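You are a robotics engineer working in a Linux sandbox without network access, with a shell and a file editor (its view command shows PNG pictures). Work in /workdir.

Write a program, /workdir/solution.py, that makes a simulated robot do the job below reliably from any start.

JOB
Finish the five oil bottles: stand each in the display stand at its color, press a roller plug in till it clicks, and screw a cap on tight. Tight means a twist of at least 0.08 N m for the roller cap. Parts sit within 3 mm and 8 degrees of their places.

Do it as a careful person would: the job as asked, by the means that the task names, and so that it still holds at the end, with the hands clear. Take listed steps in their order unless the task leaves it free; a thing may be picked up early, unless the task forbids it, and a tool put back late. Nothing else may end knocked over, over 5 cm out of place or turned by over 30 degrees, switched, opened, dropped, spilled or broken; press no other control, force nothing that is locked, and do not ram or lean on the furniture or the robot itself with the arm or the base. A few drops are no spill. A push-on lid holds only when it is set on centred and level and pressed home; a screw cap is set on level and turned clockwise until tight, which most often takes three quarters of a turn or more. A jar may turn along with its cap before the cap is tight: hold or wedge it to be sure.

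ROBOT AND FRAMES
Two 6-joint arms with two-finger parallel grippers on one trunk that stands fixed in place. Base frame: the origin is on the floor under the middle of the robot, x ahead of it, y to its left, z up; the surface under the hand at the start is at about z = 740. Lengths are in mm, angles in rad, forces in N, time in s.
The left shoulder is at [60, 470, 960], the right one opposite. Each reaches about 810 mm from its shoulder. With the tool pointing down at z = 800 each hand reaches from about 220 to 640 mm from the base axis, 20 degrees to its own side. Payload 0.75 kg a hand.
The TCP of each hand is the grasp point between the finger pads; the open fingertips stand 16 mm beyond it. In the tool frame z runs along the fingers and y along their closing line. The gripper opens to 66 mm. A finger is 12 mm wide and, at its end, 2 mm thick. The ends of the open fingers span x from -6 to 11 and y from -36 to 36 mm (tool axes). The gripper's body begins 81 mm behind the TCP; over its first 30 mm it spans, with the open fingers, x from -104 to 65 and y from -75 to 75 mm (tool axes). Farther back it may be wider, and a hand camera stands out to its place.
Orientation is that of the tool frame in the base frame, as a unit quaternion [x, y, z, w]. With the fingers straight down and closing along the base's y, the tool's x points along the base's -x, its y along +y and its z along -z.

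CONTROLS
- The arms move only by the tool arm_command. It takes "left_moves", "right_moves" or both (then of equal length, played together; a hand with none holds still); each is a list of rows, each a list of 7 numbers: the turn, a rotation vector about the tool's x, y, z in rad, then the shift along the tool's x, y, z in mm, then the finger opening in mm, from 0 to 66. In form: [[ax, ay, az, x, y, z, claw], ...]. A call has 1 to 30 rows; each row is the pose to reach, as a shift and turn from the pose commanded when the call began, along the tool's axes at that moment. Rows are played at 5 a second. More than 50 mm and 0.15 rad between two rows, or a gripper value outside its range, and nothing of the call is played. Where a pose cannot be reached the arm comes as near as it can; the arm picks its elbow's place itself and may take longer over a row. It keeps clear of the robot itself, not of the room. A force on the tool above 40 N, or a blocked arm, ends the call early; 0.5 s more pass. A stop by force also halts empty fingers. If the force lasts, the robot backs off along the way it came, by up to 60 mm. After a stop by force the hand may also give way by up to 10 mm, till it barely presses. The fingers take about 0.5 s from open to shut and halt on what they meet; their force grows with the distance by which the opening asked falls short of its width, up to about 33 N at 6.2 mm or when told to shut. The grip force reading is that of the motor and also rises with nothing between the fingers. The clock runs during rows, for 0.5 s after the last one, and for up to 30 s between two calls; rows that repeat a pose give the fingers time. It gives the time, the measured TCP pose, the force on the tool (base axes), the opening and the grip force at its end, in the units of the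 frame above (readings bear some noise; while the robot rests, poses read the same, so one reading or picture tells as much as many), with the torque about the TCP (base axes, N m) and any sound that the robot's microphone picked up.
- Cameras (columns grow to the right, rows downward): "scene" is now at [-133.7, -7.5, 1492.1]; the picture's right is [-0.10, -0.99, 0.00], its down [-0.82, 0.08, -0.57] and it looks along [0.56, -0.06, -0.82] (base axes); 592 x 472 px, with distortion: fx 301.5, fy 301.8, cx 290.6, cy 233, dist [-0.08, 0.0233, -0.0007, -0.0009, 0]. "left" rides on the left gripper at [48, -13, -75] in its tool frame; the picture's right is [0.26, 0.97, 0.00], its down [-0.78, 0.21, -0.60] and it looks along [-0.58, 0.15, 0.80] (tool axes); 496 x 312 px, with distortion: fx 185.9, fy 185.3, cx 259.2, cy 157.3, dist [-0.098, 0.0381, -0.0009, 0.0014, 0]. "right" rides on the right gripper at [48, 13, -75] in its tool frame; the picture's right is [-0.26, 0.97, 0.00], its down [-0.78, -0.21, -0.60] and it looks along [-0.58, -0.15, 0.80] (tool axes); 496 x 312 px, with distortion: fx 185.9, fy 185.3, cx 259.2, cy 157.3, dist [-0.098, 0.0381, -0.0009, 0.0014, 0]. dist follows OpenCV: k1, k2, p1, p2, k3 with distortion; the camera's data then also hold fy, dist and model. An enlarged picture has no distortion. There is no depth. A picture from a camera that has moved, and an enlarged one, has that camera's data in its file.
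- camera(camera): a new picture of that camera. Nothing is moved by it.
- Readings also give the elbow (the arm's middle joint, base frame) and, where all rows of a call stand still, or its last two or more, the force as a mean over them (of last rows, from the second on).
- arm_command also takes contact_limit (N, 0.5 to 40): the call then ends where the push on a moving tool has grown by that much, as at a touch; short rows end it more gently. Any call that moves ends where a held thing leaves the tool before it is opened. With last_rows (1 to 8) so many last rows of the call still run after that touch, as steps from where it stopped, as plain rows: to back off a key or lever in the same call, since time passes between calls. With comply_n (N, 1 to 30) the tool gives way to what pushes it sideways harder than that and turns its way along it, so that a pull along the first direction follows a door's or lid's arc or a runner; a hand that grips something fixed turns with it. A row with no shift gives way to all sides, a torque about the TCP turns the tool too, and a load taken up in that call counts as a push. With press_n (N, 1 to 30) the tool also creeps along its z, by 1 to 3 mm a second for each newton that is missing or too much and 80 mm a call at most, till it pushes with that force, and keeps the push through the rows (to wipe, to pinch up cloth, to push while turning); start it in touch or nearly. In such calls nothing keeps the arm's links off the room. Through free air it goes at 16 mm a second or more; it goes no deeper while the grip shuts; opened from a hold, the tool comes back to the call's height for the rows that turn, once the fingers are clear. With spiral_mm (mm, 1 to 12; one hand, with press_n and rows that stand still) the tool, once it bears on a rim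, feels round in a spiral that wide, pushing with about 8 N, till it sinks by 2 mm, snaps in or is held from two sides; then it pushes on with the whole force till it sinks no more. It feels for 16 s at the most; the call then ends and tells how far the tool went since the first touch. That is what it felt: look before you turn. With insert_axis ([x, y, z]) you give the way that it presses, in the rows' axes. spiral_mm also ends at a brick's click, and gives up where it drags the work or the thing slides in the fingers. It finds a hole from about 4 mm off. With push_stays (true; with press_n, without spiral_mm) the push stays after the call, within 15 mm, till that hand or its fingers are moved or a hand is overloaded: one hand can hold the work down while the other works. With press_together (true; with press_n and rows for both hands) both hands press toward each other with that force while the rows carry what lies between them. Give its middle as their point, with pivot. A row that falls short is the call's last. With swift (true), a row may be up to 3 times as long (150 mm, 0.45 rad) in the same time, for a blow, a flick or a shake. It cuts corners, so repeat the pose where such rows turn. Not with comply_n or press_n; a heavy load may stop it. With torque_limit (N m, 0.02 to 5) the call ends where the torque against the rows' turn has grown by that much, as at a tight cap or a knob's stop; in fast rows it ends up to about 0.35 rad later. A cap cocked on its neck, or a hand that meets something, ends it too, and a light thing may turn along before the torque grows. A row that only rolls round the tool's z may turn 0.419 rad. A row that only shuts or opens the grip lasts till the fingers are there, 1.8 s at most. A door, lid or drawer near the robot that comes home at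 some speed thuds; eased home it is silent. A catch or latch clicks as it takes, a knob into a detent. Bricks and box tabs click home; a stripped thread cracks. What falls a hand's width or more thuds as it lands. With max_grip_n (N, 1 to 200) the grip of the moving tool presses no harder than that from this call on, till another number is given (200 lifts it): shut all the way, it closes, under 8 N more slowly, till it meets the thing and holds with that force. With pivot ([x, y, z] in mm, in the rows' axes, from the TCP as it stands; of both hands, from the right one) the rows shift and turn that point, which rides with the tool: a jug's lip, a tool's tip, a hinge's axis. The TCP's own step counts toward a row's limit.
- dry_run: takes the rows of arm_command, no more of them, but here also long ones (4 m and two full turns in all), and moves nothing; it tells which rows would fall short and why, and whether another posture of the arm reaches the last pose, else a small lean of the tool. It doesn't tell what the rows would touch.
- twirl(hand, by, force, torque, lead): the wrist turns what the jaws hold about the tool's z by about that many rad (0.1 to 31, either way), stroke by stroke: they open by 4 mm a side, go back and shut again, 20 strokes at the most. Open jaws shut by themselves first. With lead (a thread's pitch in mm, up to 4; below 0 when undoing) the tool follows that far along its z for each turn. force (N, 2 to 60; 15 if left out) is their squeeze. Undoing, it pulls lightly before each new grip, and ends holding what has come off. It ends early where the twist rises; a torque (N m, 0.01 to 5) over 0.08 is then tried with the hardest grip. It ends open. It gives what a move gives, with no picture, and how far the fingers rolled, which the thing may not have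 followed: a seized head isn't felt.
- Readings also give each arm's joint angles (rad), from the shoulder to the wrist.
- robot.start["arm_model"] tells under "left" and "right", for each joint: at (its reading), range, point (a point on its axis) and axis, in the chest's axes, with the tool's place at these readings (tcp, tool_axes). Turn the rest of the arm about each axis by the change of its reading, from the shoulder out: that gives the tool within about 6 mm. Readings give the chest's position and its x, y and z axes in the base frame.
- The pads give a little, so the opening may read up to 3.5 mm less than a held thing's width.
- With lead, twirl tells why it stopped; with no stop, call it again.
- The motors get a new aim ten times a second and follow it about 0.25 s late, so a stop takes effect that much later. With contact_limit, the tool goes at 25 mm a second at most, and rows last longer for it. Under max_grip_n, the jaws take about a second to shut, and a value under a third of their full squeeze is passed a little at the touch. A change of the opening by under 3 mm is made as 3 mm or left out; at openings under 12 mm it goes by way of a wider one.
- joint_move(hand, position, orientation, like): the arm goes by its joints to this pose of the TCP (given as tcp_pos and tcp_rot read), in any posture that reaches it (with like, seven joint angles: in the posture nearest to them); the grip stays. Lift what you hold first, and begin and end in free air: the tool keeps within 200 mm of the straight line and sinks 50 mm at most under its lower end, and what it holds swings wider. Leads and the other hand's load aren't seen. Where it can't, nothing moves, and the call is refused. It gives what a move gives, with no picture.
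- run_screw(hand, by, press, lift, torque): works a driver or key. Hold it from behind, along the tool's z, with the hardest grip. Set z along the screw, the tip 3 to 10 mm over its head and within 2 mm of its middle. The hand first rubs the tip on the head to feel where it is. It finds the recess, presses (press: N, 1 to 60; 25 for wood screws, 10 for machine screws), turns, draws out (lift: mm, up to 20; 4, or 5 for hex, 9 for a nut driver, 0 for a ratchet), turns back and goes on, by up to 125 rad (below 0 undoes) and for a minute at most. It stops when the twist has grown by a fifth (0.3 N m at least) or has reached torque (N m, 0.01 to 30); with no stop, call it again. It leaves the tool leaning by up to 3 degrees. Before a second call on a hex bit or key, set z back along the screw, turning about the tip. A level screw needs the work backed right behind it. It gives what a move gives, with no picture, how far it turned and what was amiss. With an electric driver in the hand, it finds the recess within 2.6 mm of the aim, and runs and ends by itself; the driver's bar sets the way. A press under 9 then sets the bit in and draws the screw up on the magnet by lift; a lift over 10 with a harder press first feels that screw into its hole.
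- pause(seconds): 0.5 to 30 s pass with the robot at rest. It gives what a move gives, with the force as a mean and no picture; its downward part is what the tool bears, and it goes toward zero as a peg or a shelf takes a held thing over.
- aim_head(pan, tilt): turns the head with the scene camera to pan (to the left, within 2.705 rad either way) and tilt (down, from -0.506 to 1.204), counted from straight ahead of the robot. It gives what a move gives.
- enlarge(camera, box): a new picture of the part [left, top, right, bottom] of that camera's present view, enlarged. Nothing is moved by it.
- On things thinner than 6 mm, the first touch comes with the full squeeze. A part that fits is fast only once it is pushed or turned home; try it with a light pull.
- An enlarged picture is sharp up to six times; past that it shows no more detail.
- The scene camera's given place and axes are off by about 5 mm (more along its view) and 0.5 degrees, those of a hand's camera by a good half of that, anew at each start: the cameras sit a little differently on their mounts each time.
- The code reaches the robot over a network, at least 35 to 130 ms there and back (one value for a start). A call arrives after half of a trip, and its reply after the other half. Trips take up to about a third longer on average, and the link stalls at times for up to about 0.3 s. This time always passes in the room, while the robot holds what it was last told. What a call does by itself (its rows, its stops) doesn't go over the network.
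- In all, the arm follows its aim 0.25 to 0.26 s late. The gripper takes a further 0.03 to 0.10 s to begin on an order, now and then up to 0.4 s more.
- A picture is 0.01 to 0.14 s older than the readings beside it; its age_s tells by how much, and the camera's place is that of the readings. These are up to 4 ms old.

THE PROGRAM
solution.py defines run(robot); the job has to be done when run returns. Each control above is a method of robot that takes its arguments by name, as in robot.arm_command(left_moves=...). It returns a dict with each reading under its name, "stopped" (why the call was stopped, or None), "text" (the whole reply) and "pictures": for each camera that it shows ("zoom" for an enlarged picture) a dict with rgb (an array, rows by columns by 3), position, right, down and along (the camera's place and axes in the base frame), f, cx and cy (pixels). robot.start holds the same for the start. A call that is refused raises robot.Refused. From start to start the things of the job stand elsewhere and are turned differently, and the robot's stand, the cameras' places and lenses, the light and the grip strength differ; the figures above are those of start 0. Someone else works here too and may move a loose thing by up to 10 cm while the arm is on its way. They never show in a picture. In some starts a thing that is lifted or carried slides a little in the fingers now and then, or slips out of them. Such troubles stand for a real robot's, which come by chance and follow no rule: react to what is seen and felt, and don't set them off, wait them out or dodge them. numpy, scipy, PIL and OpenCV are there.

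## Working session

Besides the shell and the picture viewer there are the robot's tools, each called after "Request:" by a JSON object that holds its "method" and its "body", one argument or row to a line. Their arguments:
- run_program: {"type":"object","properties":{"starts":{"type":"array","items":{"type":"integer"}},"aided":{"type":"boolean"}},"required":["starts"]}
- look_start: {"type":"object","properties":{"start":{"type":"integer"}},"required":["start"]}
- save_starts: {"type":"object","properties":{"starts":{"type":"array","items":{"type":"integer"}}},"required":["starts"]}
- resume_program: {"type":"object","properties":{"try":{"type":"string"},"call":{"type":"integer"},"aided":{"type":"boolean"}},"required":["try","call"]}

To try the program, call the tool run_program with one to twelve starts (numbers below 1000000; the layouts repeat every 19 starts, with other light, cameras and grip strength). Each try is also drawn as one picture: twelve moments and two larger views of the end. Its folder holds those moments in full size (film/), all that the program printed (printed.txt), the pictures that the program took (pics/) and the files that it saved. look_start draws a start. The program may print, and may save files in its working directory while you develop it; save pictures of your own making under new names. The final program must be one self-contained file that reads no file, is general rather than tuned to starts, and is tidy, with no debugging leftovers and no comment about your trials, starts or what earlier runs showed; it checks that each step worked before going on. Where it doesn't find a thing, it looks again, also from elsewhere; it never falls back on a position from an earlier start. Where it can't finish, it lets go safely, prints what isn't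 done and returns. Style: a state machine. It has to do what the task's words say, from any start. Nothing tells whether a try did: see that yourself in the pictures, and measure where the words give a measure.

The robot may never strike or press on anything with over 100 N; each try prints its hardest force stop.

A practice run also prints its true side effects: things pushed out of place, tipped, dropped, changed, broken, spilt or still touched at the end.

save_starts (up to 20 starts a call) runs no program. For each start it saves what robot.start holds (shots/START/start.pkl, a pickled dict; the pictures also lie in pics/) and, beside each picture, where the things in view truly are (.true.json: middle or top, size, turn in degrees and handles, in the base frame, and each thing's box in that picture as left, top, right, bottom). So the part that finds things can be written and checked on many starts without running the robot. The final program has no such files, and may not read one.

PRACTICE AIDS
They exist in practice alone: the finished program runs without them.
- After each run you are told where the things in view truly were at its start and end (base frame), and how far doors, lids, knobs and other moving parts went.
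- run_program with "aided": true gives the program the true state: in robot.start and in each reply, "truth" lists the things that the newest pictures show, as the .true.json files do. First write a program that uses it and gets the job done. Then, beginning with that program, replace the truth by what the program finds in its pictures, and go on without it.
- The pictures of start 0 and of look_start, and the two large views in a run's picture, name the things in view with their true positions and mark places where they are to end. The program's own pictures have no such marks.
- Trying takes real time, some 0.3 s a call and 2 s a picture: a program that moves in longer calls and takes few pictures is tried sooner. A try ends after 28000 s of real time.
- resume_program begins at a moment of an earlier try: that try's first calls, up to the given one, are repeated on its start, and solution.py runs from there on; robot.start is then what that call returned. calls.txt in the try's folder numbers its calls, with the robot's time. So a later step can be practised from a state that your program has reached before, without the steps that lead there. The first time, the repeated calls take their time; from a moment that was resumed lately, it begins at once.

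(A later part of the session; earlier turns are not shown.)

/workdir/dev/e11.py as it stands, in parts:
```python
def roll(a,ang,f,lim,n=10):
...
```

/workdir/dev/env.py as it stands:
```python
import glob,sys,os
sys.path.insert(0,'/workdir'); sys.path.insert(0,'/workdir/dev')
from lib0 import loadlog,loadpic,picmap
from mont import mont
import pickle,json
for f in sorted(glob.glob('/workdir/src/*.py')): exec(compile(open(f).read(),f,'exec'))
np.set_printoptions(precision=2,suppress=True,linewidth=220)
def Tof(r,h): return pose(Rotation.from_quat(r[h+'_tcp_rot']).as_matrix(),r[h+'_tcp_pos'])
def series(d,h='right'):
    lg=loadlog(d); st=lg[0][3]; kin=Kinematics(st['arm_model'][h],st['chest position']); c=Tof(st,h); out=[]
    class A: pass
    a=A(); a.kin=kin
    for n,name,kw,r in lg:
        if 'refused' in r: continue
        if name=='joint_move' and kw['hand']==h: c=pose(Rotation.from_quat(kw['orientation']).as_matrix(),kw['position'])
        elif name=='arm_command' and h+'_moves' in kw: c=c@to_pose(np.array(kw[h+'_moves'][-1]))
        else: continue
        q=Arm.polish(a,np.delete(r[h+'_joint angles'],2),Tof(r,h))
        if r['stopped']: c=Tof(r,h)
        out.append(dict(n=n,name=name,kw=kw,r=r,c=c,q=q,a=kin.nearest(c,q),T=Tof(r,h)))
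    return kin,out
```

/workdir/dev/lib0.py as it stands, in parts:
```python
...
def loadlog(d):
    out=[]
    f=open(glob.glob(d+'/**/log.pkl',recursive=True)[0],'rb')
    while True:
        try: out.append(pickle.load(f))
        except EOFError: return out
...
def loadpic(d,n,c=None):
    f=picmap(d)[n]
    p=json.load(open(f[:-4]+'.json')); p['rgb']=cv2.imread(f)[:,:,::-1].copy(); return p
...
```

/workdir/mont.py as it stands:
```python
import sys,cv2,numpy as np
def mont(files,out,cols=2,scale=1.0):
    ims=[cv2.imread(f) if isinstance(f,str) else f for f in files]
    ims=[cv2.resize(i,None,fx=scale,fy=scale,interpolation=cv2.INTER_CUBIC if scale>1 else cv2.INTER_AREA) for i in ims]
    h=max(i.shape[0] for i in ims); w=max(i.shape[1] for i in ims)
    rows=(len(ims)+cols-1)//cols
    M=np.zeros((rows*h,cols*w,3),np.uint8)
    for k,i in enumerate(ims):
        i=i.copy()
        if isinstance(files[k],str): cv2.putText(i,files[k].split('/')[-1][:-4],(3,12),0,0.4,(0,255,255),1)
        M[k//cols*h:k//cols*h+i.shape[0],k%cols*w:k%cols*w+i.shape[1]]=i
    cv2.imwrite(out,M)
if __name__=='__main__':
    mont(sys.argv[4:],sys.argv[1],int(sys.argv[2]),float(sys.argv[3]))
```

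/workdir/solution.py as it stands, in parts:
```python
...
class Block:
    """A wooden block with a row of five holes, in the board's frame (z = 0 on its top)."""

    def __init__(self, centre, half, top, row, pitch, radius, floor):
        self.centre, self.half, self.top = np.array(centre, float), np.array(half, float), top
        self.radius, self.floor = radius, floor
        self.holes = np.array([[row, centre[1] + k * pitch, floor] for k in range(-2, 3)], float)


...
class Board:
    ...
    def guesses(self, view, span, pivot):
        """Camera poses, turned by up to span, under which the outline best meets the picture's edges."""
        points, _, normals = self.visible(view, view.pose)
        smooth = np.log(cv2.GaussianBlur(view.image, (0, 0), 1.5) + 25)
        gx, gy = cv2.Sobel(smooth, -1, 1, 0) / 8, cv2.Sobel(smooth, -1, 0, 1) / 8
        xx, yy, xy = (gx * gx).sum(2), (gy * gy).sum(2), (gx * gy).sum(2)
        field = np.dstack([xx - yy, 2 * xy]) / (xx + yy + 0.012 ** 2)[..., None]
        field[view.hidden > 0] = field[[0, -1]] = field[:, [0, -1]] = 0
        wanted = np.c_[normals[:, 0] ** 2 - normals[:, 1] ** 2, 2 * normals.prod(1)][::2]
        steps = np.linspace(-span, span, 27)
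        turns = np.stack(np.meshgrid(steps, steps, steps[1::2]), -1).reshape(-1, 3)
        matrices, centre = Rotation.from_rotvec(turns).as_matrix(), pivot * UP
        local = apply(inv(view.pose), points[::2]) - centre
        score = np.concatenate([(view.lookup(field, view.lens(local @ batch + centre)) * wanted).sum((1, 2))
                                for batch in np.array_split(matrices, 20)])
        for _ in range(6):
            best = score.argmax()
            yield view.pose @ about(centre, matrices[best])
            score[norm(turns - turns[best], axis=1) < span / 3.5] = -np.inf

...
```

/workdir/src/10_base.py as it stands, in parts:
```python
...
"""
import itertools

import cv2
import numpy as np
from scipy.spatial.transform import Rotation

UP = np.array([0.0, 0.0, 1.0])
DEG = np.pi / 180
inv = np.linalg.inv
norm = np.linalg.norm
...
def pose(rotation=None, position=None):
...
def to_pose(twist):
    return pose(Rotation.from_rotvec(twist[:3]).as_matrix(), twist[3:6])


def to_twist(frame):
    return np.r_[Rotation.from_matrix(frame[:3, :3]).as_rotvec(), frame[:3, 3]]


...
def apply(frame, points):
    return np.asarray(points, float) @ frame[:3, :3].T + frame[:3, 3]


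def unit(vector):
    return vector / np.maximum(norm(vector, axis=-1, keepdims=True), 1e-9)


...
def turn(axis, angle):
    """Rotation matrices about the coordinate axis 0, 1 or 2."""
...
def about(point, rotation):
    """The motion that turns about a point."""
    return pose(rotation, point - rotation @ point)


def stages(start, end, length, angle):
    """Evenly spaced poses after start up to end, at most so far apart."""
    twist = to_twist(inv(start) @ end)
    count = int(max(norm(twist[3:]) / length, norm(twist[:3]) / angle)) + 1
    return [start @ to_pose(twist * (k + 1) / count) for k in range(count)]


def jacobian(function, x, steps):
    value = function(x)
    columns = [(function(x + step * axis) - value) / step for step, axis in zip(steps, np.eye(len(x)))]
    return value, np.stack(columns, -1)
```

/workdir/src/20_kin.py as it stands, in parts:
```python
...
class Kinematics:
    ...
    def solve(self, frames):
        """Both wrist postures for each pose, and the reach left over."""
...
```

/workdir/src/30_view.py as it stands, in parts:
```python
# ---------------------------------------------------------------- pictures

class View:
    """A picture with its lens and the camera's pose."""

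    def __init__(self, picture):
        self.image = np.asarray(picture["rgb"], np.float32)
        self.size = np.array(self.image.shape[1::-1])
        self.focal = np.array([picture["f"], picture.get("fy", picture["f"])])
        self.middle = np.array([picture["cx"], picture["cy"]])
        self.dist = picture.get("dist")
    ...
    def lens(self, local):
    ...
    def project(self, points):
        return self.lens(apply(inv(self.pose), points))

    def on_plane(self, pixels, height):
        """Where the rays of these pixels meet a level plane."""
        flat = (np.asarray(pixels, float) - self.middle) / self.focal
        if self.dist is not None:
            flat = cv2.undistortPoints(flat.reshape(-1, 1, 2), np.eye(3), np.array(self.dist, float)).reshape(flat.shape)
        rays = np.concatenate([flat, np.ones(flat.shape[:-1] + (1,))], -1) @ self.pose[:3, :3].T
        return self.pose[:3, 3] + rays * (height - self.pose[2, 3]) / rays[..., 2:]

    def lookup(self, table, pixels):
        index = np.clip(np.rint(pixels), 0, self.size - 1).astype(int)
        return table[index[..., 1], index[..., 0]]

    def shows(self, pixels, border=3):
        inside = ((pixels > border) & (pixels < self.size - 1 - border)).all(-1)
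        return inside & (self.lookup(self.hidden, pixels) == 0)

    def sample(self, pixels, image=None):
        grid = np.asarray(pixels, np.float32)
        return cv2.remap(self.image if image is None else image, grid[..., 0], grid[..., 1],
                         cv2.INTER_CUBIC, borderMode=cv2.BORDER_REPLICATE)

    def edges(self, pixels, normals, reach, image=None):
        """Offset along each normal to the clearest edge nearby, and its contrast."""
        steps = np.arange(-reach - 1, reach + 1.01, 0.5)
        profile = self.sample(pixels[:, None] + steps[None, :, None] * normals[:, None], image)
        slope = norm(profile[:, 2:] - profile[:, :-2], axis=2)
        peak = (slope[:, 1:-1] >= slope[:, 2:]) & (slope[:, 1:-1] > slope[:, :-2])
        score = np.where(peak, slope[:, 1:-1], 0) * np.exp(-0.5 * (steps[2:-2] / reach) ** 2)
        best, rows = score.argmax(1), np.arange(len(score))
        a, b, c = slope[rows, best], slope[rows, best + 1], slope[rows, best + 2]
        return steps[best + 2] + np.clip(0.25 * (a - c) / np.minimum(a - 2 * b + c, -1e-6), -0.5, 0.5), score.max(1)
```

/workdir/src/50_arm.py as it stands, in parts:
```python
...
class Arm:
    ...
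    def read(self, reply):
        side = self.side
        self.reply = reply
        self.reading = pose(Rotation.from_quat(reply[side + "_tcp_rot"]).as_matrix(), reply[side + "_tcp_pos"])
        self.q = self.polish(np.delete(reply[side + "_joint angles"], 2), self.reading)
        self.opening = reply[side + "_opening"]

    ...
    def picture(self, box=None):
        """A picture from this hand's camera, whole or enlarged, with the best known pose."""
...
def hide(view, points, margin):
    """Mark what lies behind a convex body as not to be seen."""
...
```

View /tmp/m.png

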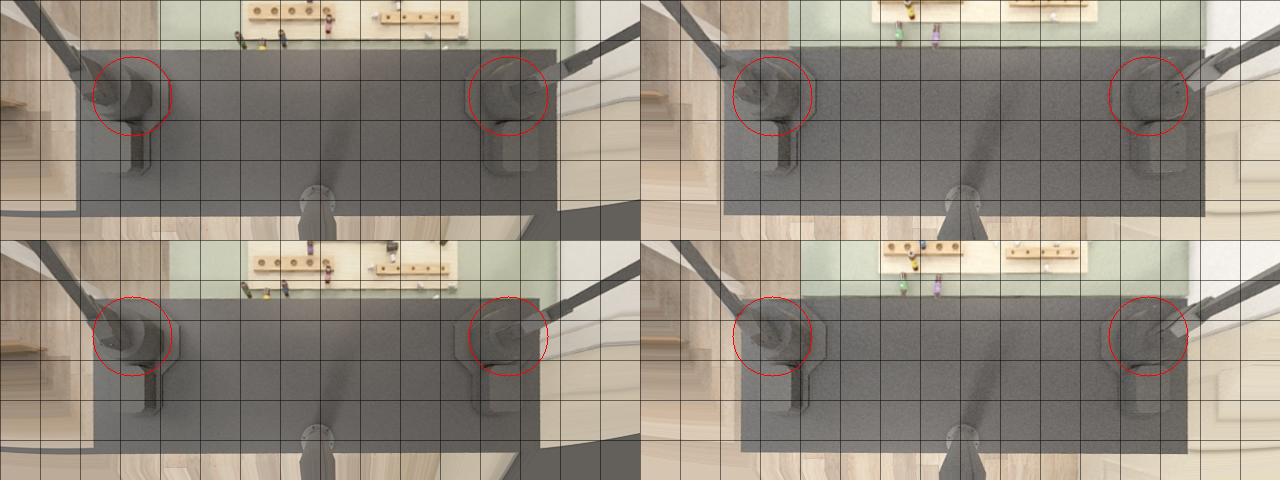

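```bash
cd /workdir && for d in 005 006 020 022; do echo $d $(ls runs/${d}_start1/pics | grep zoom.png | tr '\n' ' '); done; python3 mont.py /tmp/m.png 3 1 $(ls runs/020_start1/pics/*zoom.png | head -4) $(ls runs/022_start1/pics/*zoom.png | head -2) $(ls runs/006_start1/pics/*zoom.png | head -3)
```

```text
005 005_zoom.png 008_zoom.png 012_zoom.png 015_zoom.png 019_zoom.png 022_zoom.png 026_zoom.png 030_zoom.png 033_zoom.png 038_zoom.png 041_zoom.png 044_zoom.png 048_zoom.png 051_zoom.png 054_zoom.png 057_zoom.png 062_zoom.png 066_zoom.png 070_zoom.png 073_zoom.png 077_zoom.png 082_zoom.png 085_zoom.png 088_zoom.png 092_zoom.png 095_zoom.png 098_zoom.png 102_zoom.png
006 078_zoom.png 116_zoom.png 151_zoom.png 159_zoom.png
020 186_zoom.png 192_zoom.png 196_zoom.png 199_zoom.png 222_zoom.png 227_zoom.png 236_zoom.png 239_zoom.png 262_zoom.png 268_zoom.png 276_zoom.png 279_zoom.png
022 214_zoom.png 226_zoom.png 233_zoom.png 239_zoom.png 246_zoom.png 254_zoom.png 262_zoom.png 269_zoom.png 277_zoom.png 284_zoom.png 292_zoom.png 299_zoom.png 307_zoom.png 314_zoom.png
```

View /tmp/m.png

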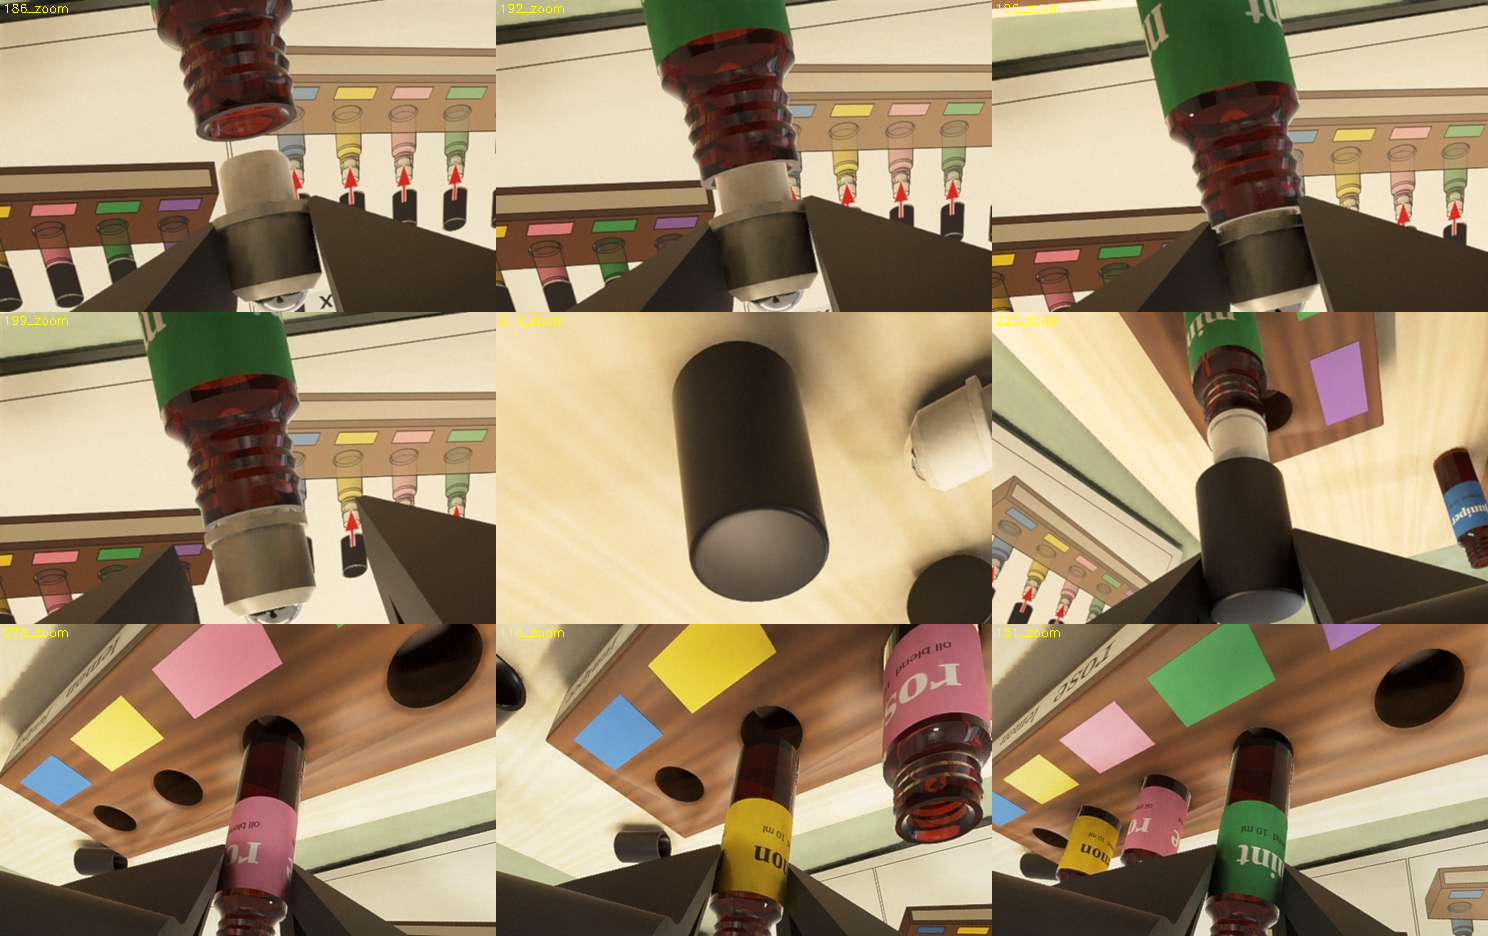

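```bash
cd /workdir && mkdir -p old && cp -r src old/src1 && python3 - <<'E'
s=open('src/30_view.py').read()
s=s.replace('''    def edges(self, pixels, normals, reach, image=None):
        """Offset along each normal to the clearest edge nearby, and its contrast."""
        steps = np.arange(-reach - 1, reach + 1.01, 0.5)
        profile = self.sample(pixels[:, None] + steps[None, :, None] * normals[:, None], image)
''','''    def scale(self, point):
        """Pixels for each mm at a point."""
        return self.focal[0] / max(apply(inv(self.pose), point)[2], 20)

    def grain(self, blur, floor=0.012):
        """Direction of the edge at each pixel as a doubled angle, fading out for faint edges."""
        smooth = np.log(cv2.GaussianBlur(self.image, (0, 0), blur) + 25)
        gx, gy = cv2.Sobel(smooth, -1, 1, 0) / 8, cv2.Sobel(smooth, -1, 0, 1) / 8
        xx, yy, xy = (gx * gx).sum(2), (gy * gy).sum(2), (gx * gy).sum(2)
        field = np.dstack([xx - yy, 2 * xy]) / (xx + yy + floor ** 2)[..., None]
        field[self.hidden > 0] = field[[0, -1]] = field[:, [0, -1]] = 0
        return field

    def trace(self, points, tangents):
        """Pixels and picture normals of edges that are given in the camera's frame."""
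        pixels = self.lens(points)
        along = unit(self.lens(points + 0.2 * tangents) - pixels)
        return pixels, np.stack([along[..., 1], -along[..., 0]], -1)

    def edges(self, pixels, normals, reach):
        """Offset along each normal to the clearest edge nearby, and its contrast."""
        steps = np.arange(-np.ceil(reach) - 1, np.ceil(reach) + 1.01, 0.5)
        grid = pixels[:, None] + steps[None, :, None] * normals[:, None]
        sideways = normals[:, None, ::-1] * [1, -1]
        profile = sum(self.sample(grid + k * sideways) for k in (-1, 0, 1)) / 3
''')
s+='''
    def match(self, outline, spread, reaches, faint=9):
        """Fit a model's edges to the picture's, searching ever less far.

        outline(x) gives, for the model's parameters x, the normals of the edge points that show and a
        function from parameters to their pixels; spread is the covariance of x about zero.
        """
        x, prior = np.zeros(len(spread)), inv(spread)
        for reach in reaches:
            normals, place = outline(x)
            if len(normals) < 12:
                return Fit(0 * x, 0 * prior, 0, 0.0)
            offsets, contrast = self.edges(place(x), normals, reach)
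            found, scale = place(x) + offsets[:, None] * normals, reach / 6

            def miss(values):
                return ((place(values) - found) * normals).sum(1)

            for power in (1, 1, 2, 2):
                error, slope = jacobian(miss, x, 1e-3 * np.sqrt(np.diag(spread)))
                weight = (contrast > faint) / (1 + (error / scale) ** 2) ** power / (5 * scale ** 2)
                information = slope.T @ (slope * weight[:, None])
                x = x - np.linalg.solve(information + prior, slope.T @ (weight * error) + prior @ x)
        matches = int(((abs(miss(x)) < 0.3 * reach) & (contrast > faint)).sum())
        return Fit(x, information, matches, matches / len(normals))


def doubled(normals):
    return np.stack([normals[..., 0] ** 2 - normals[..., 1] ** 2, 2 * normals.prod(-1)], -1)
'''
s=s.replace('class View:','Fit = namedtuple("Fit", "values information matches share")\n\n\nclass View:')
s=s.replace('''    def sample(self''','''    def hide(self, points, margin):
        """Mark what lies behind a convex body as not to be seen."""
        local = apply(inv(self.pose), points)
        local = local[local[:, 2] > 5]
        if len(local) > 2:
            hull = cv2.convexHull(np.clip(self.lens(local), -9000, 9000).astype(np.int32))
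            cv2.fillConvexPoly(self.hidden, hull, 1)
            cv2.polylines(self.hidden, [hull], True, 1, max(1, int(2 * margin)))

    def sample(self''')
open('src/30_view.py','w').write(s)
s=open('src/10_base.py').read()
s=s.replace("import itertools\n","import itertools\nfrom collections import namedtuple\n")
s=s.replace('''def stages(''','''def planar(x, y, yaw, height=0.0):
    return pose(turn(2, yaw), [x, y, height])


def grid(*axes):
    return np.stack(np.meshgrid(*axes, indexing="ij"), -1).reshape(-1, len(axes))


def stages(''')
open('src/10_base.py','w').write(s)
E
cat > src/40_board.py <<'E'


# ------------------------------------------------------ board, stand, racks

class Box:
    def __init__(self, low, high):
        self.low, self.high = np.array(low, float), np.array(high, float)

    def corners(self):
        return grid(*zip(self.low, self.high))

    def distance(self, points):
        excess = np.maximum(self.low - points, points - self.high)
        return norm(np.maximum(excess, 0), axis=-1) + np.minimum(excess.max(-1), 0)

    def screens(self, points, eye):
        """Whether the box stands between each point and the eye."""
        rays = eye - points + 1e-9
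        near, far = (self.low + 0.3 - points) / rays, (self.high - 0.3 - points) / rays
        return np.maximum(np.minimum(near, far).max(-1), 0) < np.minimum(np.maximum(near, far).min(-1), 1)


def rectangle_edges(low, high, height, step, brink):
    """Rows of place, tangent and whether a side face lies below."""
    corners = np.array([[low[0], low[1], height], [high[0], low[1], height],
                        [high[0], high[1], height], [low[0], high[1], height]])
    rows = []
    for a, b in zip(corners, np.roll(corners, -1, 0)):
        count = int(norm(b - a) / step)
        rows.extend([*(a + (b - a) * (k + 0.5) / count), *unit(b - a), brink] for k in range(count))
    return np.array(rows)


class Block(Box):
    """A wooden block with a row of five holes, in the board's frame (z = 0 on its top)."""

    def __init__(self, centre, half, top, row, pitch, radius, floor):
        super().__init__([*np.subtract(centre, half), 0], [*np.add(centre, half), top])
        self.top = top
        self.holes = np.array([[row, centre[1] + k * pitch, floor] for k in range(-2, 3)], float)
        rims = [[*([x, y, top] + radius * spoke[:, 0]), *spoke[:, 1], False]
                for x, y, _ in self.holes for spoke in turn(2, np.arange(16) * np.pi / 8)]
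        self.edges = np.r_[rectangle_edges(self.low, self.high, top, 5.5, True), rims]


TABLE_TOP = 740.0
BOARD = Box((-140, -320, -9), (140, 320, 0))
STAND = Block((45, 0), (36, 122), 28.0, 52.8, 47, 10.4, 8.0)
BOTTLE_RACK = Block((-70, 179), (21, 121), 15.5, -70, 48, 10.7, 4.0)
PLUG_RACK = Block((-85, -180), (15, 110.5), 11.5, -85, 45, 5.5, 4.0)
PATCHES = np.array([[24.0, y, STAND.top] for y in STAND.holes[:, 1]])
PATCH_HALF = np.array([8.7, 16.5, 0])
BOARD_EDGES = np.r_[rectangle_edges(BOARD.low, BOARD.high, 0, 7, True), BOTTLE_RACK.edges, PLUG_RACK.edges]
STAND_EDGES = np.concatenate([STAND.edges] + [rectangle_edges(patch - PATCH_HALF, patch + PATCH_HALF, STAND.top, 4, False)
                                              for patch in PATCHES])
WORKTOP = Box((-215, -600, -50), (215, 540, 200))
LEAFLET = Box((190, -240, -9), (420, 240, 260))
TOWEL = Box((190, -620, -9), (480, -290, 45))
WALL = Box((-900, -900, -750), (900, -635, 1500))
ROBOT_PLATE = Box((-240, -600, 700), (182, 600, 835))


class Bench:
    """The board with its racks, the landmark that every camera is measured against, and the loose stand on it."""

    def __init__(self, board):
        self.board, self.stand = board, board

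    @classmethod
    def find(cls, view):
        """Search a picture for the board; None if it does not show."""
        height = TABLE_TOP - BOARD.low[2]
        edges = np.r_[BOARD_EDGES, STAND_EDGES][::3]
        field = view.grain(1.2)

        def score(places):
            turns = np.swapaxes(turn(2, places[:, 2]), 1, 2)
            points = edges[:, :3] @ turns + np.c_[places[:, :2], 0 * places[:, 2] + height][:, None]
            pixels, normals = view.trace(apply(inv(view.pose), points), edges[:, 3:6] @ turns @ view.pose[:3, :3])
            return ((view.lookup(field, pixels) * doubled(normals)).sum(2) * (0.3 + edges[:, 6])).mean(1)

        places = grid(np.arange(240, 700, 10.0), np.arange(-350, 351, 10.0), np.arange(-24, 25, 3) * DEG)
        for size in (4, 1.3, 0.4):
            scores = np.concatenate([score(batch) for batch in np.array_split(places, len(places) // 1000 + 1)])
            best = places[np.argsort(-scores)[:12]]
            places = (best[:, None] + grid(*[np.arange(-2, 3)] * 3) * size * [1, 1, 0.2 * DEG]).reshape(-1, 3)
        return cls(planar(*best[0], height)) if scores.max() > 0.3 else None

    def blocks(self):
        return (self.stand, STAND), (self.board, BOTTLE_RACK), (self.board, PLUG_RACK)

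    def holes(self):
        return apply(self.stand, STAND.holes)

    def floor(self, point):
        """Height of the board or the table under a point."""
        over = BOARD.distance(apply(inv(self.board), point) * [1, 1, 0]) <= 0
        return self.board[2, 3] + np.where(over, 0, BOARD.low[2])

    def screens(self, points, eye):
        hidden = ROBOT_PLATE.screens(points, eye)
        for frame, block in self.blocks():
            hidden |= block.screens(apply(inv(frame), points), apply(inv(frame), eye))
        return hidden

    def moved_stand(self, values):
        return self.stand @ planar(*values[6:])

    def fit(self, view, guess, spread, slide=1.5, reaches=(7, 5, 3, 2, 2)):
        """Match the outline: six values move the camera from the guess, three more move the stand."""
        edges = np.r_[BOARD_EDGES, STAND_EDGES]
        on_stand = np.arange(len(edges))[:, None] >= len(BOARD_EDGES)

        def seen(x, points):
            back = inv(guess @ to_pose(x))
            return np.where(on_stand, apply(back @ self.moved_stand(x), points), apply(back @ self.board, points))

        def outline(x):
            camera = guess @ to_pose(x)
            points = seen(x, edges[:, :3])
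            tangents = seen(x, edges[:, :3] + edges[:, 3:6]) - points
            pixels, normals = view.trace(points, tangents)
            side_shows = (points * np.cross(tangents, camera[2, :3])).sum(1) * edges[:, 6] < 0
            keep = (points[:, 2] > 15) & view.shows(pixels) & ~side_shows
            keep &= ~self.screens(apply(camera, points), camera[:3, 3])
            return normals[keep], lambda values: view.lens(seen(values, edges[:, :3])[keep])

        return view.match(outline, block_diag(spread, np.diag([slide, slide, slide / 100]) ** 2), reaches)

    def guesses(self, view, span, pivot):
        """Camera poses, turned by up to span, under which the outline best meets the picture's edges."""
        edges = np.r_[BOARD_EDGES, STAND_EDGES][::2]
        relative, centre = inv(view.pose) @ self.board, pivot * UP
        points = apply(relative, edges[:, :3])
        pixels, normals = view.trace(points, edges[:, 3:6] @ relative[:3, :3].T)
        keep = (points[:, 2] > 15) & view.shows(pixels)
        field, wanted, local = view.grain(1.5), doubled(normals[keep]), points[keep] - centre
        steps = np.linspace(-span, span, 27)
        turns = grid(steps, steps, steps[1::2])
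        matrices = Rotation.from_rotvec(turns).as_matrix()
        score = np.concatenate([(view.lookup(field, view.lens(local @ batch + centre)) * wanted).sum((1, 2))
                                for batch in np.array_split(matrices, 20)])
        for _ in range(6):
            best = score.argmax()
            yield view.pose @ about(centre, matrices[best])
            score[norm(turns - turns[best], axis=1) < span / 3.5] = -np.inf
E
sed -i 's/^from scipy.spatial.transform import Rotation/from scipy.linalg import block_diag\nfrom scipy.spatial.transform import Rotation/' src/10_base.py
cat > /tmp/a.py <<'E'
exec(open('/workdir/dev/env.py').read())
import time
V=lambda s:View(pickle.load(open(f'/workdir/shots/{s}/start.pkl','rb'))['pictures']['scene'])
for s in range(0,19,2):
    t0=time.time(); b=Bench.find(V(s)); print(s,None if b is None else to_twist(b.board)[2:5]*[1/DEG,1,1],'%.1f'%(time.time()-t0))
E
python3 /tmp/a.py
```

```text
0 [ -0.8 536.   -7.3] 3.5
2 [  0.26 385.4  -98.6 ] 3.4
4 [  -0.52  336.6  -112.  ] 3.6
6 [  0.28 482.7  -10.7 ] 3.6
8 [   0.28  492.   -118.7 ] 3.5
10 [  0.26 431.3   -8.  ] 3.4
12 [   0.   486.6 -159.3] 3.2
14 [  0.26 535.3  -59.3 ] 3.5
16 [  0.26 492.   -56.  ] 3.8
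18 [  0.  543.4 -12.7] 3.4
```

```bash
cd /workdir && cat > src/45_things.py <<'E'


# ------------------------------------------------------ bottles, plugs, caps

class Shape:
    """A solid of revolution about z, which starts at its lower end."""

    def __init__(self, name, profile, rings, mark, width):
        self.name, self.mark, self.width = name, mark, width
        self.radii, self.heights = np.array(profile, float).T
        self.rings = np.array(rings, float)
        self.radius, self.length = self.radii.max(), self.heights[-1]

    def girth(self, heights):
        return np.interp(heights, self.heights, self.radii, 0, 0)

    def outline(self, eye, step):
        """Points and tangents of the edges that show from an eye."""
        heights = np.arange(step / 2, self.length, step)
        radii, slope = self.girth(heights), (self.girth(heights + 0.01) - self.girth(heights)) / 0.01
        cosine = (radii + slope * (eye[2] - heights)) / max(norm(eye[:2]), 1e-6)
        graze = np.arctan2(eye[1], eye[0]) + np.arccos(np.clip(cosine, -1, 1)) * [[1], [-1]]
        spokes = turn(2, graze)[..., 0]
        sides = np.c_[spokes * radii[:, None] + heights[:, None] * UP, spokes * slope[:, None] + UP]
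        rows = [sides[:, (abs(cosine) < 1) & (abs(slope) < 2)].reshape(-1, 6)]
        for radius, height in self.rings:
            spokes = turn(2, np.arange(0, 2 * np.pi, step / radius))
            rows.append(np.c_[spokes[..., 0] * radius + height * UP, spokes[..., 1]])
        rows = np.concatenate(rows)
        sight = rows[:, :3] + unit(eye - rows[:, :3]) * np.geomspace(0.6, self.length, 14)[:, None, None]
        covered = (norm(sight[..., :2], axis=2) < self.girth(sight[..., 2]) - 0.06).any(0)
        return rows[~covered, :3], unit(rows[~covered, 3:])


LABEL = (23.5, 50.0)
BOTTLE = Shape("bottle", [(9.3, 0), (10, 1), (10, 53), (7.3, 57), (7.3, 69)],
               [(9.7, 0.3), (10, LABEL[0]), (10, LABEL[1]), (7.2, 69)], mark=37, width=20)
PLUG = Shape("plug", [(4.5, 0), (5.1, 1), (5.1, 7.3), (7.3, 7.31), (7.3, 8.8), (6.8, 8.81), (6.8, 17.5),
                      (4.8, 20.3), (3.2, 22), (0.5, 23)],
             [(4.8, 0.2), (7.3, 7.3), (7.3, 8.8), (6.8, 17.5), (4.6, 20.4)], mark=12, width=14)
CAP = Shape("cap", [(10.6, 0), (10.6, 31), (9.8, 32)], [(10.6, 0), (10.3, 31.7)], mark=16, width=21.2)
SHAPES = (BOTTLE, PLUG, CAP)


class Thing:
    """A bottle, plug or cap and what is known of it."""

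    def __init__(self, shape, frame):
        self.shape, self.frame = shape, frame
        self.hue = None
        self.score = 0.0

    @property
    def axis(self):
        return self.frame[:3, 2]

    @property
    def centre(self):
        return self.at(self.shape.length / 2)

    @property
    def upright(self):
        return abs(self.axis[2]) > 0.7

    def at(self, height):
        return self.frame[:3, 3] + np.multiply.outer(height, self.axis)

    def distance(self, points):
        local = apply(inv(self.frame), points)
        half = self.shape.length / 2
        excess = np.stack([norm(local[..., :2], axis=-1) - self.shape.radius, abs(local[..., 2] - half) - half], -1)
        return norm(np.maximum(excess, 0), axis=-1) + np.minimum(excess.max(-1), 0)


def lying(shape, centre, yaw):
    """The frame of a thing on its side; its x points down."""
    rotation = turn(2, yaw) @ turn(1, np.pi / 2)
    return pose(rotation, centre - rotation[:, 2] * shape.length / 2)


def visible_edges(view, bench, shape, frame, step):
    """The edge points of a thing that show: in its own frame, as pixels, their normals, and their share."""
    eye = view.pose[:3, 3]
    points, tangents = shape.outline(apply(inv(frame), eye), step)
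    relative = inv(view.pose) @ frame
    pixels, normals = view.trace(apply(relative, points), tangents @ relative[:3, :3].T)
    keep = view.shows(pixels) & ~bench.screens(apply(frame, points), eye)
    return points[keep], pixels[keep], normals[keep], keep.mean()


def refine(view, bench, shape, frame, spread, reach, faint=6):
    """Fit a thing's pose: spread is that of two turns and three shifts at its middle, in its own frame."""
    middle = pose(None, UP * shape.length / 2)

    def moved(x):
        return frame @ middle @ to_pose(np.insert(x, 2, 0)) @ inv(middle)

    def outline(x):
        points, _, normals, _ = visible_edges(view, bench, shape, moved(x), shape.radius / 10)
        return normals, lambda values: view.project(apply(moved(values), points))

    scale = view.scale(frame[:3, 3])
    reaches = np.geomspace(max(reach * scale, 3), max(0.6 * scale, 2), 5)
    fit = view.match(outline, np.diag(np.square(spread)), reaches, faint)
    return moved(fit.values), fit
E
cat >> dev/env.py <<'E'
def draw(view,bench,things,im=None,col=(0,255,0),k=1):
    if im is None: im=cv2.resize(view.image[...,::-1].astype(np.uint8),None,fx=k,fy=k,interpolation=cv2.INTER_CUBIC)
    for t in things:
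        for p in visible_edges(view,bench,t.shape,t.frame,max(.7,3/k/view.scale(t.centre)))[1]:
            p=np.rint((p+.5)*k-.5).astype(int); im[p[1],p[0]]=col
    return im
def truething(t):
    sh=[s for s in SHAPES if t['name'].endswith(s.name)]
    if not sh: return None
    sh=sh[0]; c=np.array(t['centre'],float)
    o=Thing(sh,lying(sh,c,(t['yaw']-90)*DEG) if t['tilt']>45 else pose(None,c-UP*sh.length/2)); o.name=t['name']; return o
def survey_data(d):
    lg=loadlog(d); T={}
    for n,name,kw,r in lg:
        for t in r.get('truth',[]): T[(t['name'],tuple(np.round(np.array(t['centre'])/8)))]=t
    c=[t['centre'] for t in T.values() if 'board' in t['name']][0]
    things=[x for x in map(truething,T.values()) if x]
    zs=[View(loadpic(d,n)) for n,name,kw,r in lg if name=='enlarge']
    full=[View(loadpic(d,n)) for n,name,kw,r in lg if name=='camera' and kw['camera']=='scene'][0]
    return Bench(planar(c[0],c[1],0,749)),things,full,zs
E
cat > /tmp/a.py <<'E'
exec(open('/workdir/dev/env.py').read())
data=[]
for s in (40,42,43,45,46,50):
    b,things,full,zs=survey_data(f'/workdir/runs/028_start{s}')
    S=np.diag([.01]*3+[5.]*3)**2
    g,f=max(((g,b.fit(full,g,S,.1,(4,3,2,2))) for g in b.guesses(full,1.5*DEG,0)),key=lambda x:x[1].matches)
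    err=g@to_pose(f.values)@inv(full.given); sh=[]
    for v in zs:
        v.pose=err@v.given; f=b.fit(v,v.pose,np.diag([.002]*3+[2.]*3)**2,.1); v.pose=v.pose@to_pose(f.values); sh.append(f.share)
    print(s,len(things),np.array(sh)); data.append((b,things,zs))
pickle.dump(data,open('/tmp/survey.pkl','wb'))
ims={s:[] for s in SHAPES}
for b,things,zs in data[3:5]:
    for t in things:
        for v in zs:
            p=v.project(t.centre)
            if v.shows(p,50):
                fr,fit=refine(v,b,t.shape,t.frame,[.01,.01,2,2,.5] if t.upright else [.1,.04,.5,2,2],2)
                im=draw(v,b,[Thing(t.shape,fr)],k=3); p=(p*3).astype(int); w=140 if t.shape is BOTTLE else 105; ims[t.shape].append(cv2.resize(im[p[1]-w:p[1]+w,p[0]-w:p[0]+w],(210,210)) if 0 else im[p[1]-w:p[1]+w,p[0]-105:p[0]+105]); break
mont(ims[BOTTLE][:7]+ims[PLUG][:7]+ims[CAP][:7],'/tmp/m.png',7)
E
python3 /tmp/a.py
```

```text
40 15 [0.78 0.63 0.83 0.8  0.78 0.9 ]
42 15 [0.75 0.71 0.7  0.83 0.8  0.8 ]
43 15 [0.75 0.81 0.88 0.84 0.84 0.88]
45 15 [0.67 0.75 0.73 0.78 0.77 0.77]
46 15 [0.72 0.66 0.71 0.79 0.75 0.72]
50 15 [0.8  0.77 0.8  0.8  0.69 0.73]
```

View /tmp/m.png

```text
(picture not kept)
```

```bash
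cd /workdir && sed -i "s/(t\['yaw'\]-90)\*DEG/(t['yaw']+(90 if sh is BOTTLE else -90))*DEG/" dev/env.py && cat > src/47_find.py <<'E'


def hue_gap(a, b):
    return abs((np.subtract(a, b) + 180) % 360 - 180)


def patch_colours(view, bench):
    """Hue and saturation of the stand's five colour patches."""
    spots = PATCHES[:, None] + grid([-0.5, 0, 0.5], np.linspace(-0.7, 0.7, 7), [0]) * PATCH_HALF
    colours = np.median(view.sample(view.project(apply(bench.stand, spots))), axis=1)
    return cv2.cvtColor(colours[None] / 255, cv2.COLOR_RGB2HSV)[0, :, :2]


class Finder:
    """Finds bottles, plugs and caps in one picture by their outlines and colours."""

    def __init__(self, view, bench, scale):
        self.view, self.bench, self.scale = view, bench, scale
        blur = max(0.45 * scale, 0.7)
        self.field = view.grain(blur, 0.016 / blur)
        smooth = cv2.GaussianBlur(view.image, (0, 0), blur)
        self.hue, self.saturation, self.value = cv2.split(cv2.cvtColor(smooth / 255, cv2.COLOR_RGB2HSV))
        green = smooth[..., 1]
        size = int(30 * scale) | 1
        self.light = green / np.maximum(cv2.blur(cv2.morphologyEx(green, cv2.MORPH_CLOSE, np.ones((size, size))),
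                                                 (size, size)), 60)
        self.dark = np.clip((0.62 - self.light) / 0.2, 0, 1)

    def tint(self, hue, saturation):
        woody = np.clip(2 - hue_gap(hue, 35) / 25, 0, 1)
        return (np.clip(2 - hue_gap(self.hue, hue) / (16 - 7 * woody), 0, 1) * (self.value > 0.13)
                * np.clip((self.saturation - 0.2 - 0.35 * woody) / 0.1, 0, 1))

    def pale(self):
        return np.clip(0.45 - self.saturation, 0, 1) * np.clip((self.light - 0.3) / 0.2, 0, 1) * (self.value > 0.3)

    def seeds(self, shape, paint, least, wanted):
        """Pixels at which a blob of the paint has about the thing's size, the clearest first."""
        size = 0.55 * shape.radius * self.scale
        blob = cv2.GaussianBlur(paint, (0, 0), size) - cv2.GaussianBlur(paint, (0, 0), 2.5 * size)
        peaks = (blob == cv2.dilate(blob, np.ones((int(3 * size) | 1,) * 2))) & (blob > least)
        pixels = np.argwhere(peaks)[np.argsort(-blob[peaks]), ::-1].astype(float)
        if not len(pixels):
            return pixels
        points = self.view.on_plane(pixels, self.bench.board[2, 3] + shape.radius)
        on_table = WORKTOP.distance(apply(inv(self.bench.board), points)) < 15
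        open_view = self.view.shows(pixels) & ~ROBOT_PLATE.screens(points, self.view.pose[:3, 3])
        return pixels[on_table & open_view & wanted(points)]

    def resting(self, shape, pixel, yaw):
        """The frames in which a thing may rest with its mark on this pixel; yaw None stands it up."""
        rise = shape.mark if yaw is None else shape.width / 2
        bench, frames = self.bench, []
        point = self.view.on_plane(pixel, bench.board[2, 3] + rise)
        points = [self.view.on_plane(pixel, bench.floor(point) + rise)]
        for frame, block in bench.blocks():
            sunk, above = (self.view.on_plane(pixel, frame[2, 3] + z + rise) for z in (block.holes[0, 2], block.top))
            if yaw is None and norm((apply(frame, block.holes) - sunk)[:, :2], axis=1).min() < 4:
                points = [sunk]
            elif block.distance(apply(inv(frame), above) - (rise + 3) * UP) < -2:
                points = [above]
        rotation = np.eye(3) if yaw is None else turn(2, yaw) @ turn(1, np.pi / 2)
        return pose(rotation, points[0] - shape.mark * rotation[:, 2])

    def rate(self, shape, frame, paint, shifts):
        """How well outline and colours agree with a thing in this frame, for each shift in the picture."""
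        view = self.view
        _, pixels, normals, share = visible_edges(view, self.bench, shape, frame, shape.radius / 4)
        if share < 0.4:
            return np.zeros(len(shifts))
        outline = (view.lookup(self.field, pixels + shifts[:, None]) * doubled(normals)).sum(2).mean(1)
        heights = np.linspace(0.08, 0.92, 10) * shape.length
        eye = apply(inv(frame), view.pose[:3, 3])
        spokes = turn(2, np.arctan2(eye[1], eye[0]) + np.linspace(-0.8, 0.8, 5))[:, None, :, 0]
        skin = apply(frame, spokes * shape.girth(heights)[:, None] + heights[:, None] * UP)
        shown = ~self.bench.screens(skin, view.pose[:3, 3]) & view.shows(view.project(skin))
        spots = view.project(skin)[shown] + shifts[:, None]
        colour = view.lookup(paint, spots)
        if shape is BOTTLE:
            glass = np.broadcast_to((heights < LABEL[0]) | (heights > LABEL[1]), shown.shape)[shown]
            colour = np.where(glass, view.lookup(self.dark, spots), colour)
        return outline * min(1, 0.6 + 0.5 * share) - 0.7 * (1 - colour.sum(1) / max(shown.sum(), 1))

    def fit(self, shape, seed, paint):
        """The pose that best explains the picture about a seed."""
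        span = 0.9 * shape.radius * self.scale
        shifts = grid(*[np.linspace(-span, span, 21)] * 2)
        yaws = [None, *np.arange(0, 180 if shape is CAP else 360, 12) * DEG]
        trials = []
        for yaw in yaws:
            scores = self.rate(shape, self.resting(shape, seed, yaw), paint, shifts)
            trials.append((scores.max(), seed + shifts[scores.argmax()], yaw))
        things = []
        for _, pixel, yaw in sorted(trials, key=lambda trial: -trial[0])[:3]:
            spread = [0.004, 0.004, 2, 2, 0.2] if yaw is None else [0.15, 0.03, 0.2, 2, 2]
            thing = Thing(shape, refine(self.view, self.bench, shape, self.resting(shape, pixel, yaw), spread, 2)[0])
            thing.score = self.rate(shape, thing.frame, paint, np.zeros((1, 2)))[0]
            things.append(thing)
        return max(things, key=lambda thing: thing.score)

    def find(self, shape, colour=None, wanted=lambda points: True, most=8):
        if shape is BOTTLE:
            paint = self.tint(*colour)
            seeds = self.seeds(shape, paint, 0.12, wanted)[:3]
        elif shape is CAP:
            paint = self.dark * np.clip((0.7 - self.saturation) / 0.15, 0, 1)
            seeds = self.seeds(shape, paint, 0.2, wanted)[:most]
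        else:
            paint = np.clip(self.pale() / 0.1, 0, 1)
            busy = cv2.GaussianBlur(norm(self.field, axis=2), (0, 0), 3 * self.scale)
            seeds = self.seeds(shape, self.pale() * (0.3 + busy), 0.012, wanted)[:most + 6]
        return [self.fit(shape, seed, paint) for seed in seeds]
E
cat > dev/t_find.py <<'E'
exec(open('/workdir/dev/env.py').read())
import time
for s in map(int,sys.argv[1:]):
    b,things,full,zs=survey_data(f'/workdir/runs/028_start{s}')
    S=np.diag([.01]*3+[5.]*3)**2
    g,f=max(((g,b.fit(full,g,S,.1,(4,3,2,2))) for g in b.guesses(full,1.5*DEG,0)),key=lambda x:x[1].matches)
    err=g@to_pose(f.values)@inv(full.given)
    for v in zs: v.pose=err@v.given
    cols=patch_colours(zs[4],b); t0=time.time(); found=[]
    for v in zs:
        F=Finder(v,b,v.scale(v.on_plane(v.size/2,755)))
        for c in cols: found+=F.find(BOTTLE,c)
        found+=F.find(PLUG)+F.find(CAP)
    print(s,cols[:,0].round(),'%.0fs'%(time.time()-t0),len(found))
    for sh in SHAPES:
        out=[];used=set()
        for t in things:
            if t.shape is not sh: continue
            m=[x for x in found if x.shape is sh and norm(x.centre-t.centre)<sh.radius*1.6]; used|=set(map(id,m))
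            if not m: out.append('hid' if ROBOT_PLATE.screens(t.at(5),full.pose[:3,3]) else 'MISS%s'%t.centre); continue
            x=max(m,key=lambda x:x.score); a=np.degrees(np.arccos(np.clip(x.axis@t.axis,-1,1)))
            out.append('%.2f/%.1f/%.0f'%(x.score,norm(x.centre-t.centre),min(a,180-a) if sh is CAP else a))
        fp=sorted([x for x in found if x.shape is sh and id(x) not in used],key=lambda x:-x.score)[:2]
        print('  ',sh.name,*out,'| FP',*['%.2f%s'%(x.score,apply(inv(b.board),x.centre).round()) for x in fp])
E
python3 dev/t_find.py 40 42 43 > /tmp/o1 2>&1 & python3 dev/t_find.py 45 46 50 > /tmp/o2 2>&1; wait; cat /tmp/o1 /tmp/o2
```

```text
40 [211.  52. 355. 113. 300.] 17s 139
   bottle 0.86/1.1/0 0.63/1.1/0 0.26/7.4/0 MISS[212. 155. 750.] 0.72/1.2/0 | FP 0.00[24. 99. 34.] 0.00[  29. -109.   10.]
   plug 0.41/1.5/5 0.39/2.1/1 0.28/3.5/108 0.43/2.0/5 hid | FP 0.32[222. 197.  -2.] 0.31[-113.   94.    7.]
   cap 0.75/1.8/1 0.73/1.3/1 0.98/1.5/0 0.72/1.6/1 0.98/1.4/0 | FP 0.68[-141.  206.    7.] 0.56[-26. 129.  16.]
42 [207.  60. 352. 113. 290.] 19s 154
   bottle 0.60/0.7/0 0.57/0.4/179 0.41/3.8/0 0.73/1.0/0 hid | FP 0.11[-21. 227.  10.] 0.10[-22. 227.  10.]
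   plug 0.00/6.0/84 MISS[ 313. -239.  756.] 0.38/7.7/90 0.36/1.7/178 0.52/1.4/0 | FP 0.63[ -36. -129.   11.] 0.57[ -36. -129.   12.]
   cap 0.96/1.6/0 0.97/1.7/0 0.96/1.7/0 0.75/6.5/1 0.75/1.9/3 | FP 0.69[-94. 147.  16.] 0.55[-98. 146.  16.]
43 [209.  55. 349. 120. 286.] 21s 156
   bottle 0.45/10.9/0 0.78/1.1/0 0.43/3.3/0 0.61/0.7/0 0.82/1.0/0 | FP 0.31[-98.  32.  10.] 0.07[-62. 342.   1.]
   plug 0.51/5.1/114 0.30/3.4/93 0.48/8.8/90 0.39/7.6/90 hid | FP 0.36[-160.  180.    3.] 0.35[ -56. -208.   11.]
   cap 0.63/2.1/1 0.75/1.4/1 0.78/1.8/1 0.79/1.5/1 0.78/7.5/1 | FP 0.62[-90.  30.  16.] 0.56[-89.  30.  16.]
45 [213.  50. 352. 120. 289.] 19s 151
   bottle 0.80/1.5/0 0.82/1.1/0 0.31/7.1/0 0.53/1.2/0 0.86/1.2/0 | FP 0.00[  36. -106.   10.] 0.00[33. 41. 10.]
   plug 0.57/8.4/90 0.47/9.8/90 0.80/1.7/0 0.46/2.5/2 0.41/1.5/0 | FP 0.36[ 220. -528.   -2.] 0.30[-162.  204.    2.]
   cap 0.85/2.1/2 0.93/1.7/2 0.90/1.5/1 0.86/1.8/1 0.78/1.4/2 | FP 0.53[-95. 139.  16.] 0.38[  26. -464.    7.]
46 [211.  60. 345. 121. 292.] 18s 145
   bottle 0.75/1.2/0 0.78/1.1/0 0.69/1.1/0 0.72/1.1/0 0.47/1.1/179 | FP 0.00[22. 41. 35.] 0.00[22. 99. 34.]
   plug 0.74/1.0/0 0.42/2.1/3 0.78/1.1/0 0.53/0.8/2 0.34/5.0/159 | FP 0.38[ 222. -533.   -2.] 0.35[-83. 111.  11.]
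   cap 0.84/1.5/1 0.81/1.2/1 0.89/1.8/2 0.95/1.4/0 0.88/1.3/1 | FP 0.56[-103.  111.   16.] 0.38[-88. 297.  11.]
50 [213.  50. 354. 117. 295.] 20s 154
   bottle 0.71/0.9/0 0.53/0.9/179 0.65/1.1/0 0.74/0.7/0 0.85/0.9/0 | FP 0.25[-93.  51.  10.] 0.22[-26. 149.  10.]
   plug 0.42/1.7/6 0.68/1.2/179 0.22/2.9/5 0.41/2.9/95 0.40/7.0/170 | FP 0.30[ 224. -534.   -2.] 0.27[-31. 165.  11.]
   cap 0.94/2.0/2 0.94/1.4/1 0.70/5.3/1 0.92/1.7/1 0.83/1.4/1 | FP 0.55[-17. 149.  16.] 0.53[-30. 149.  16.]
```

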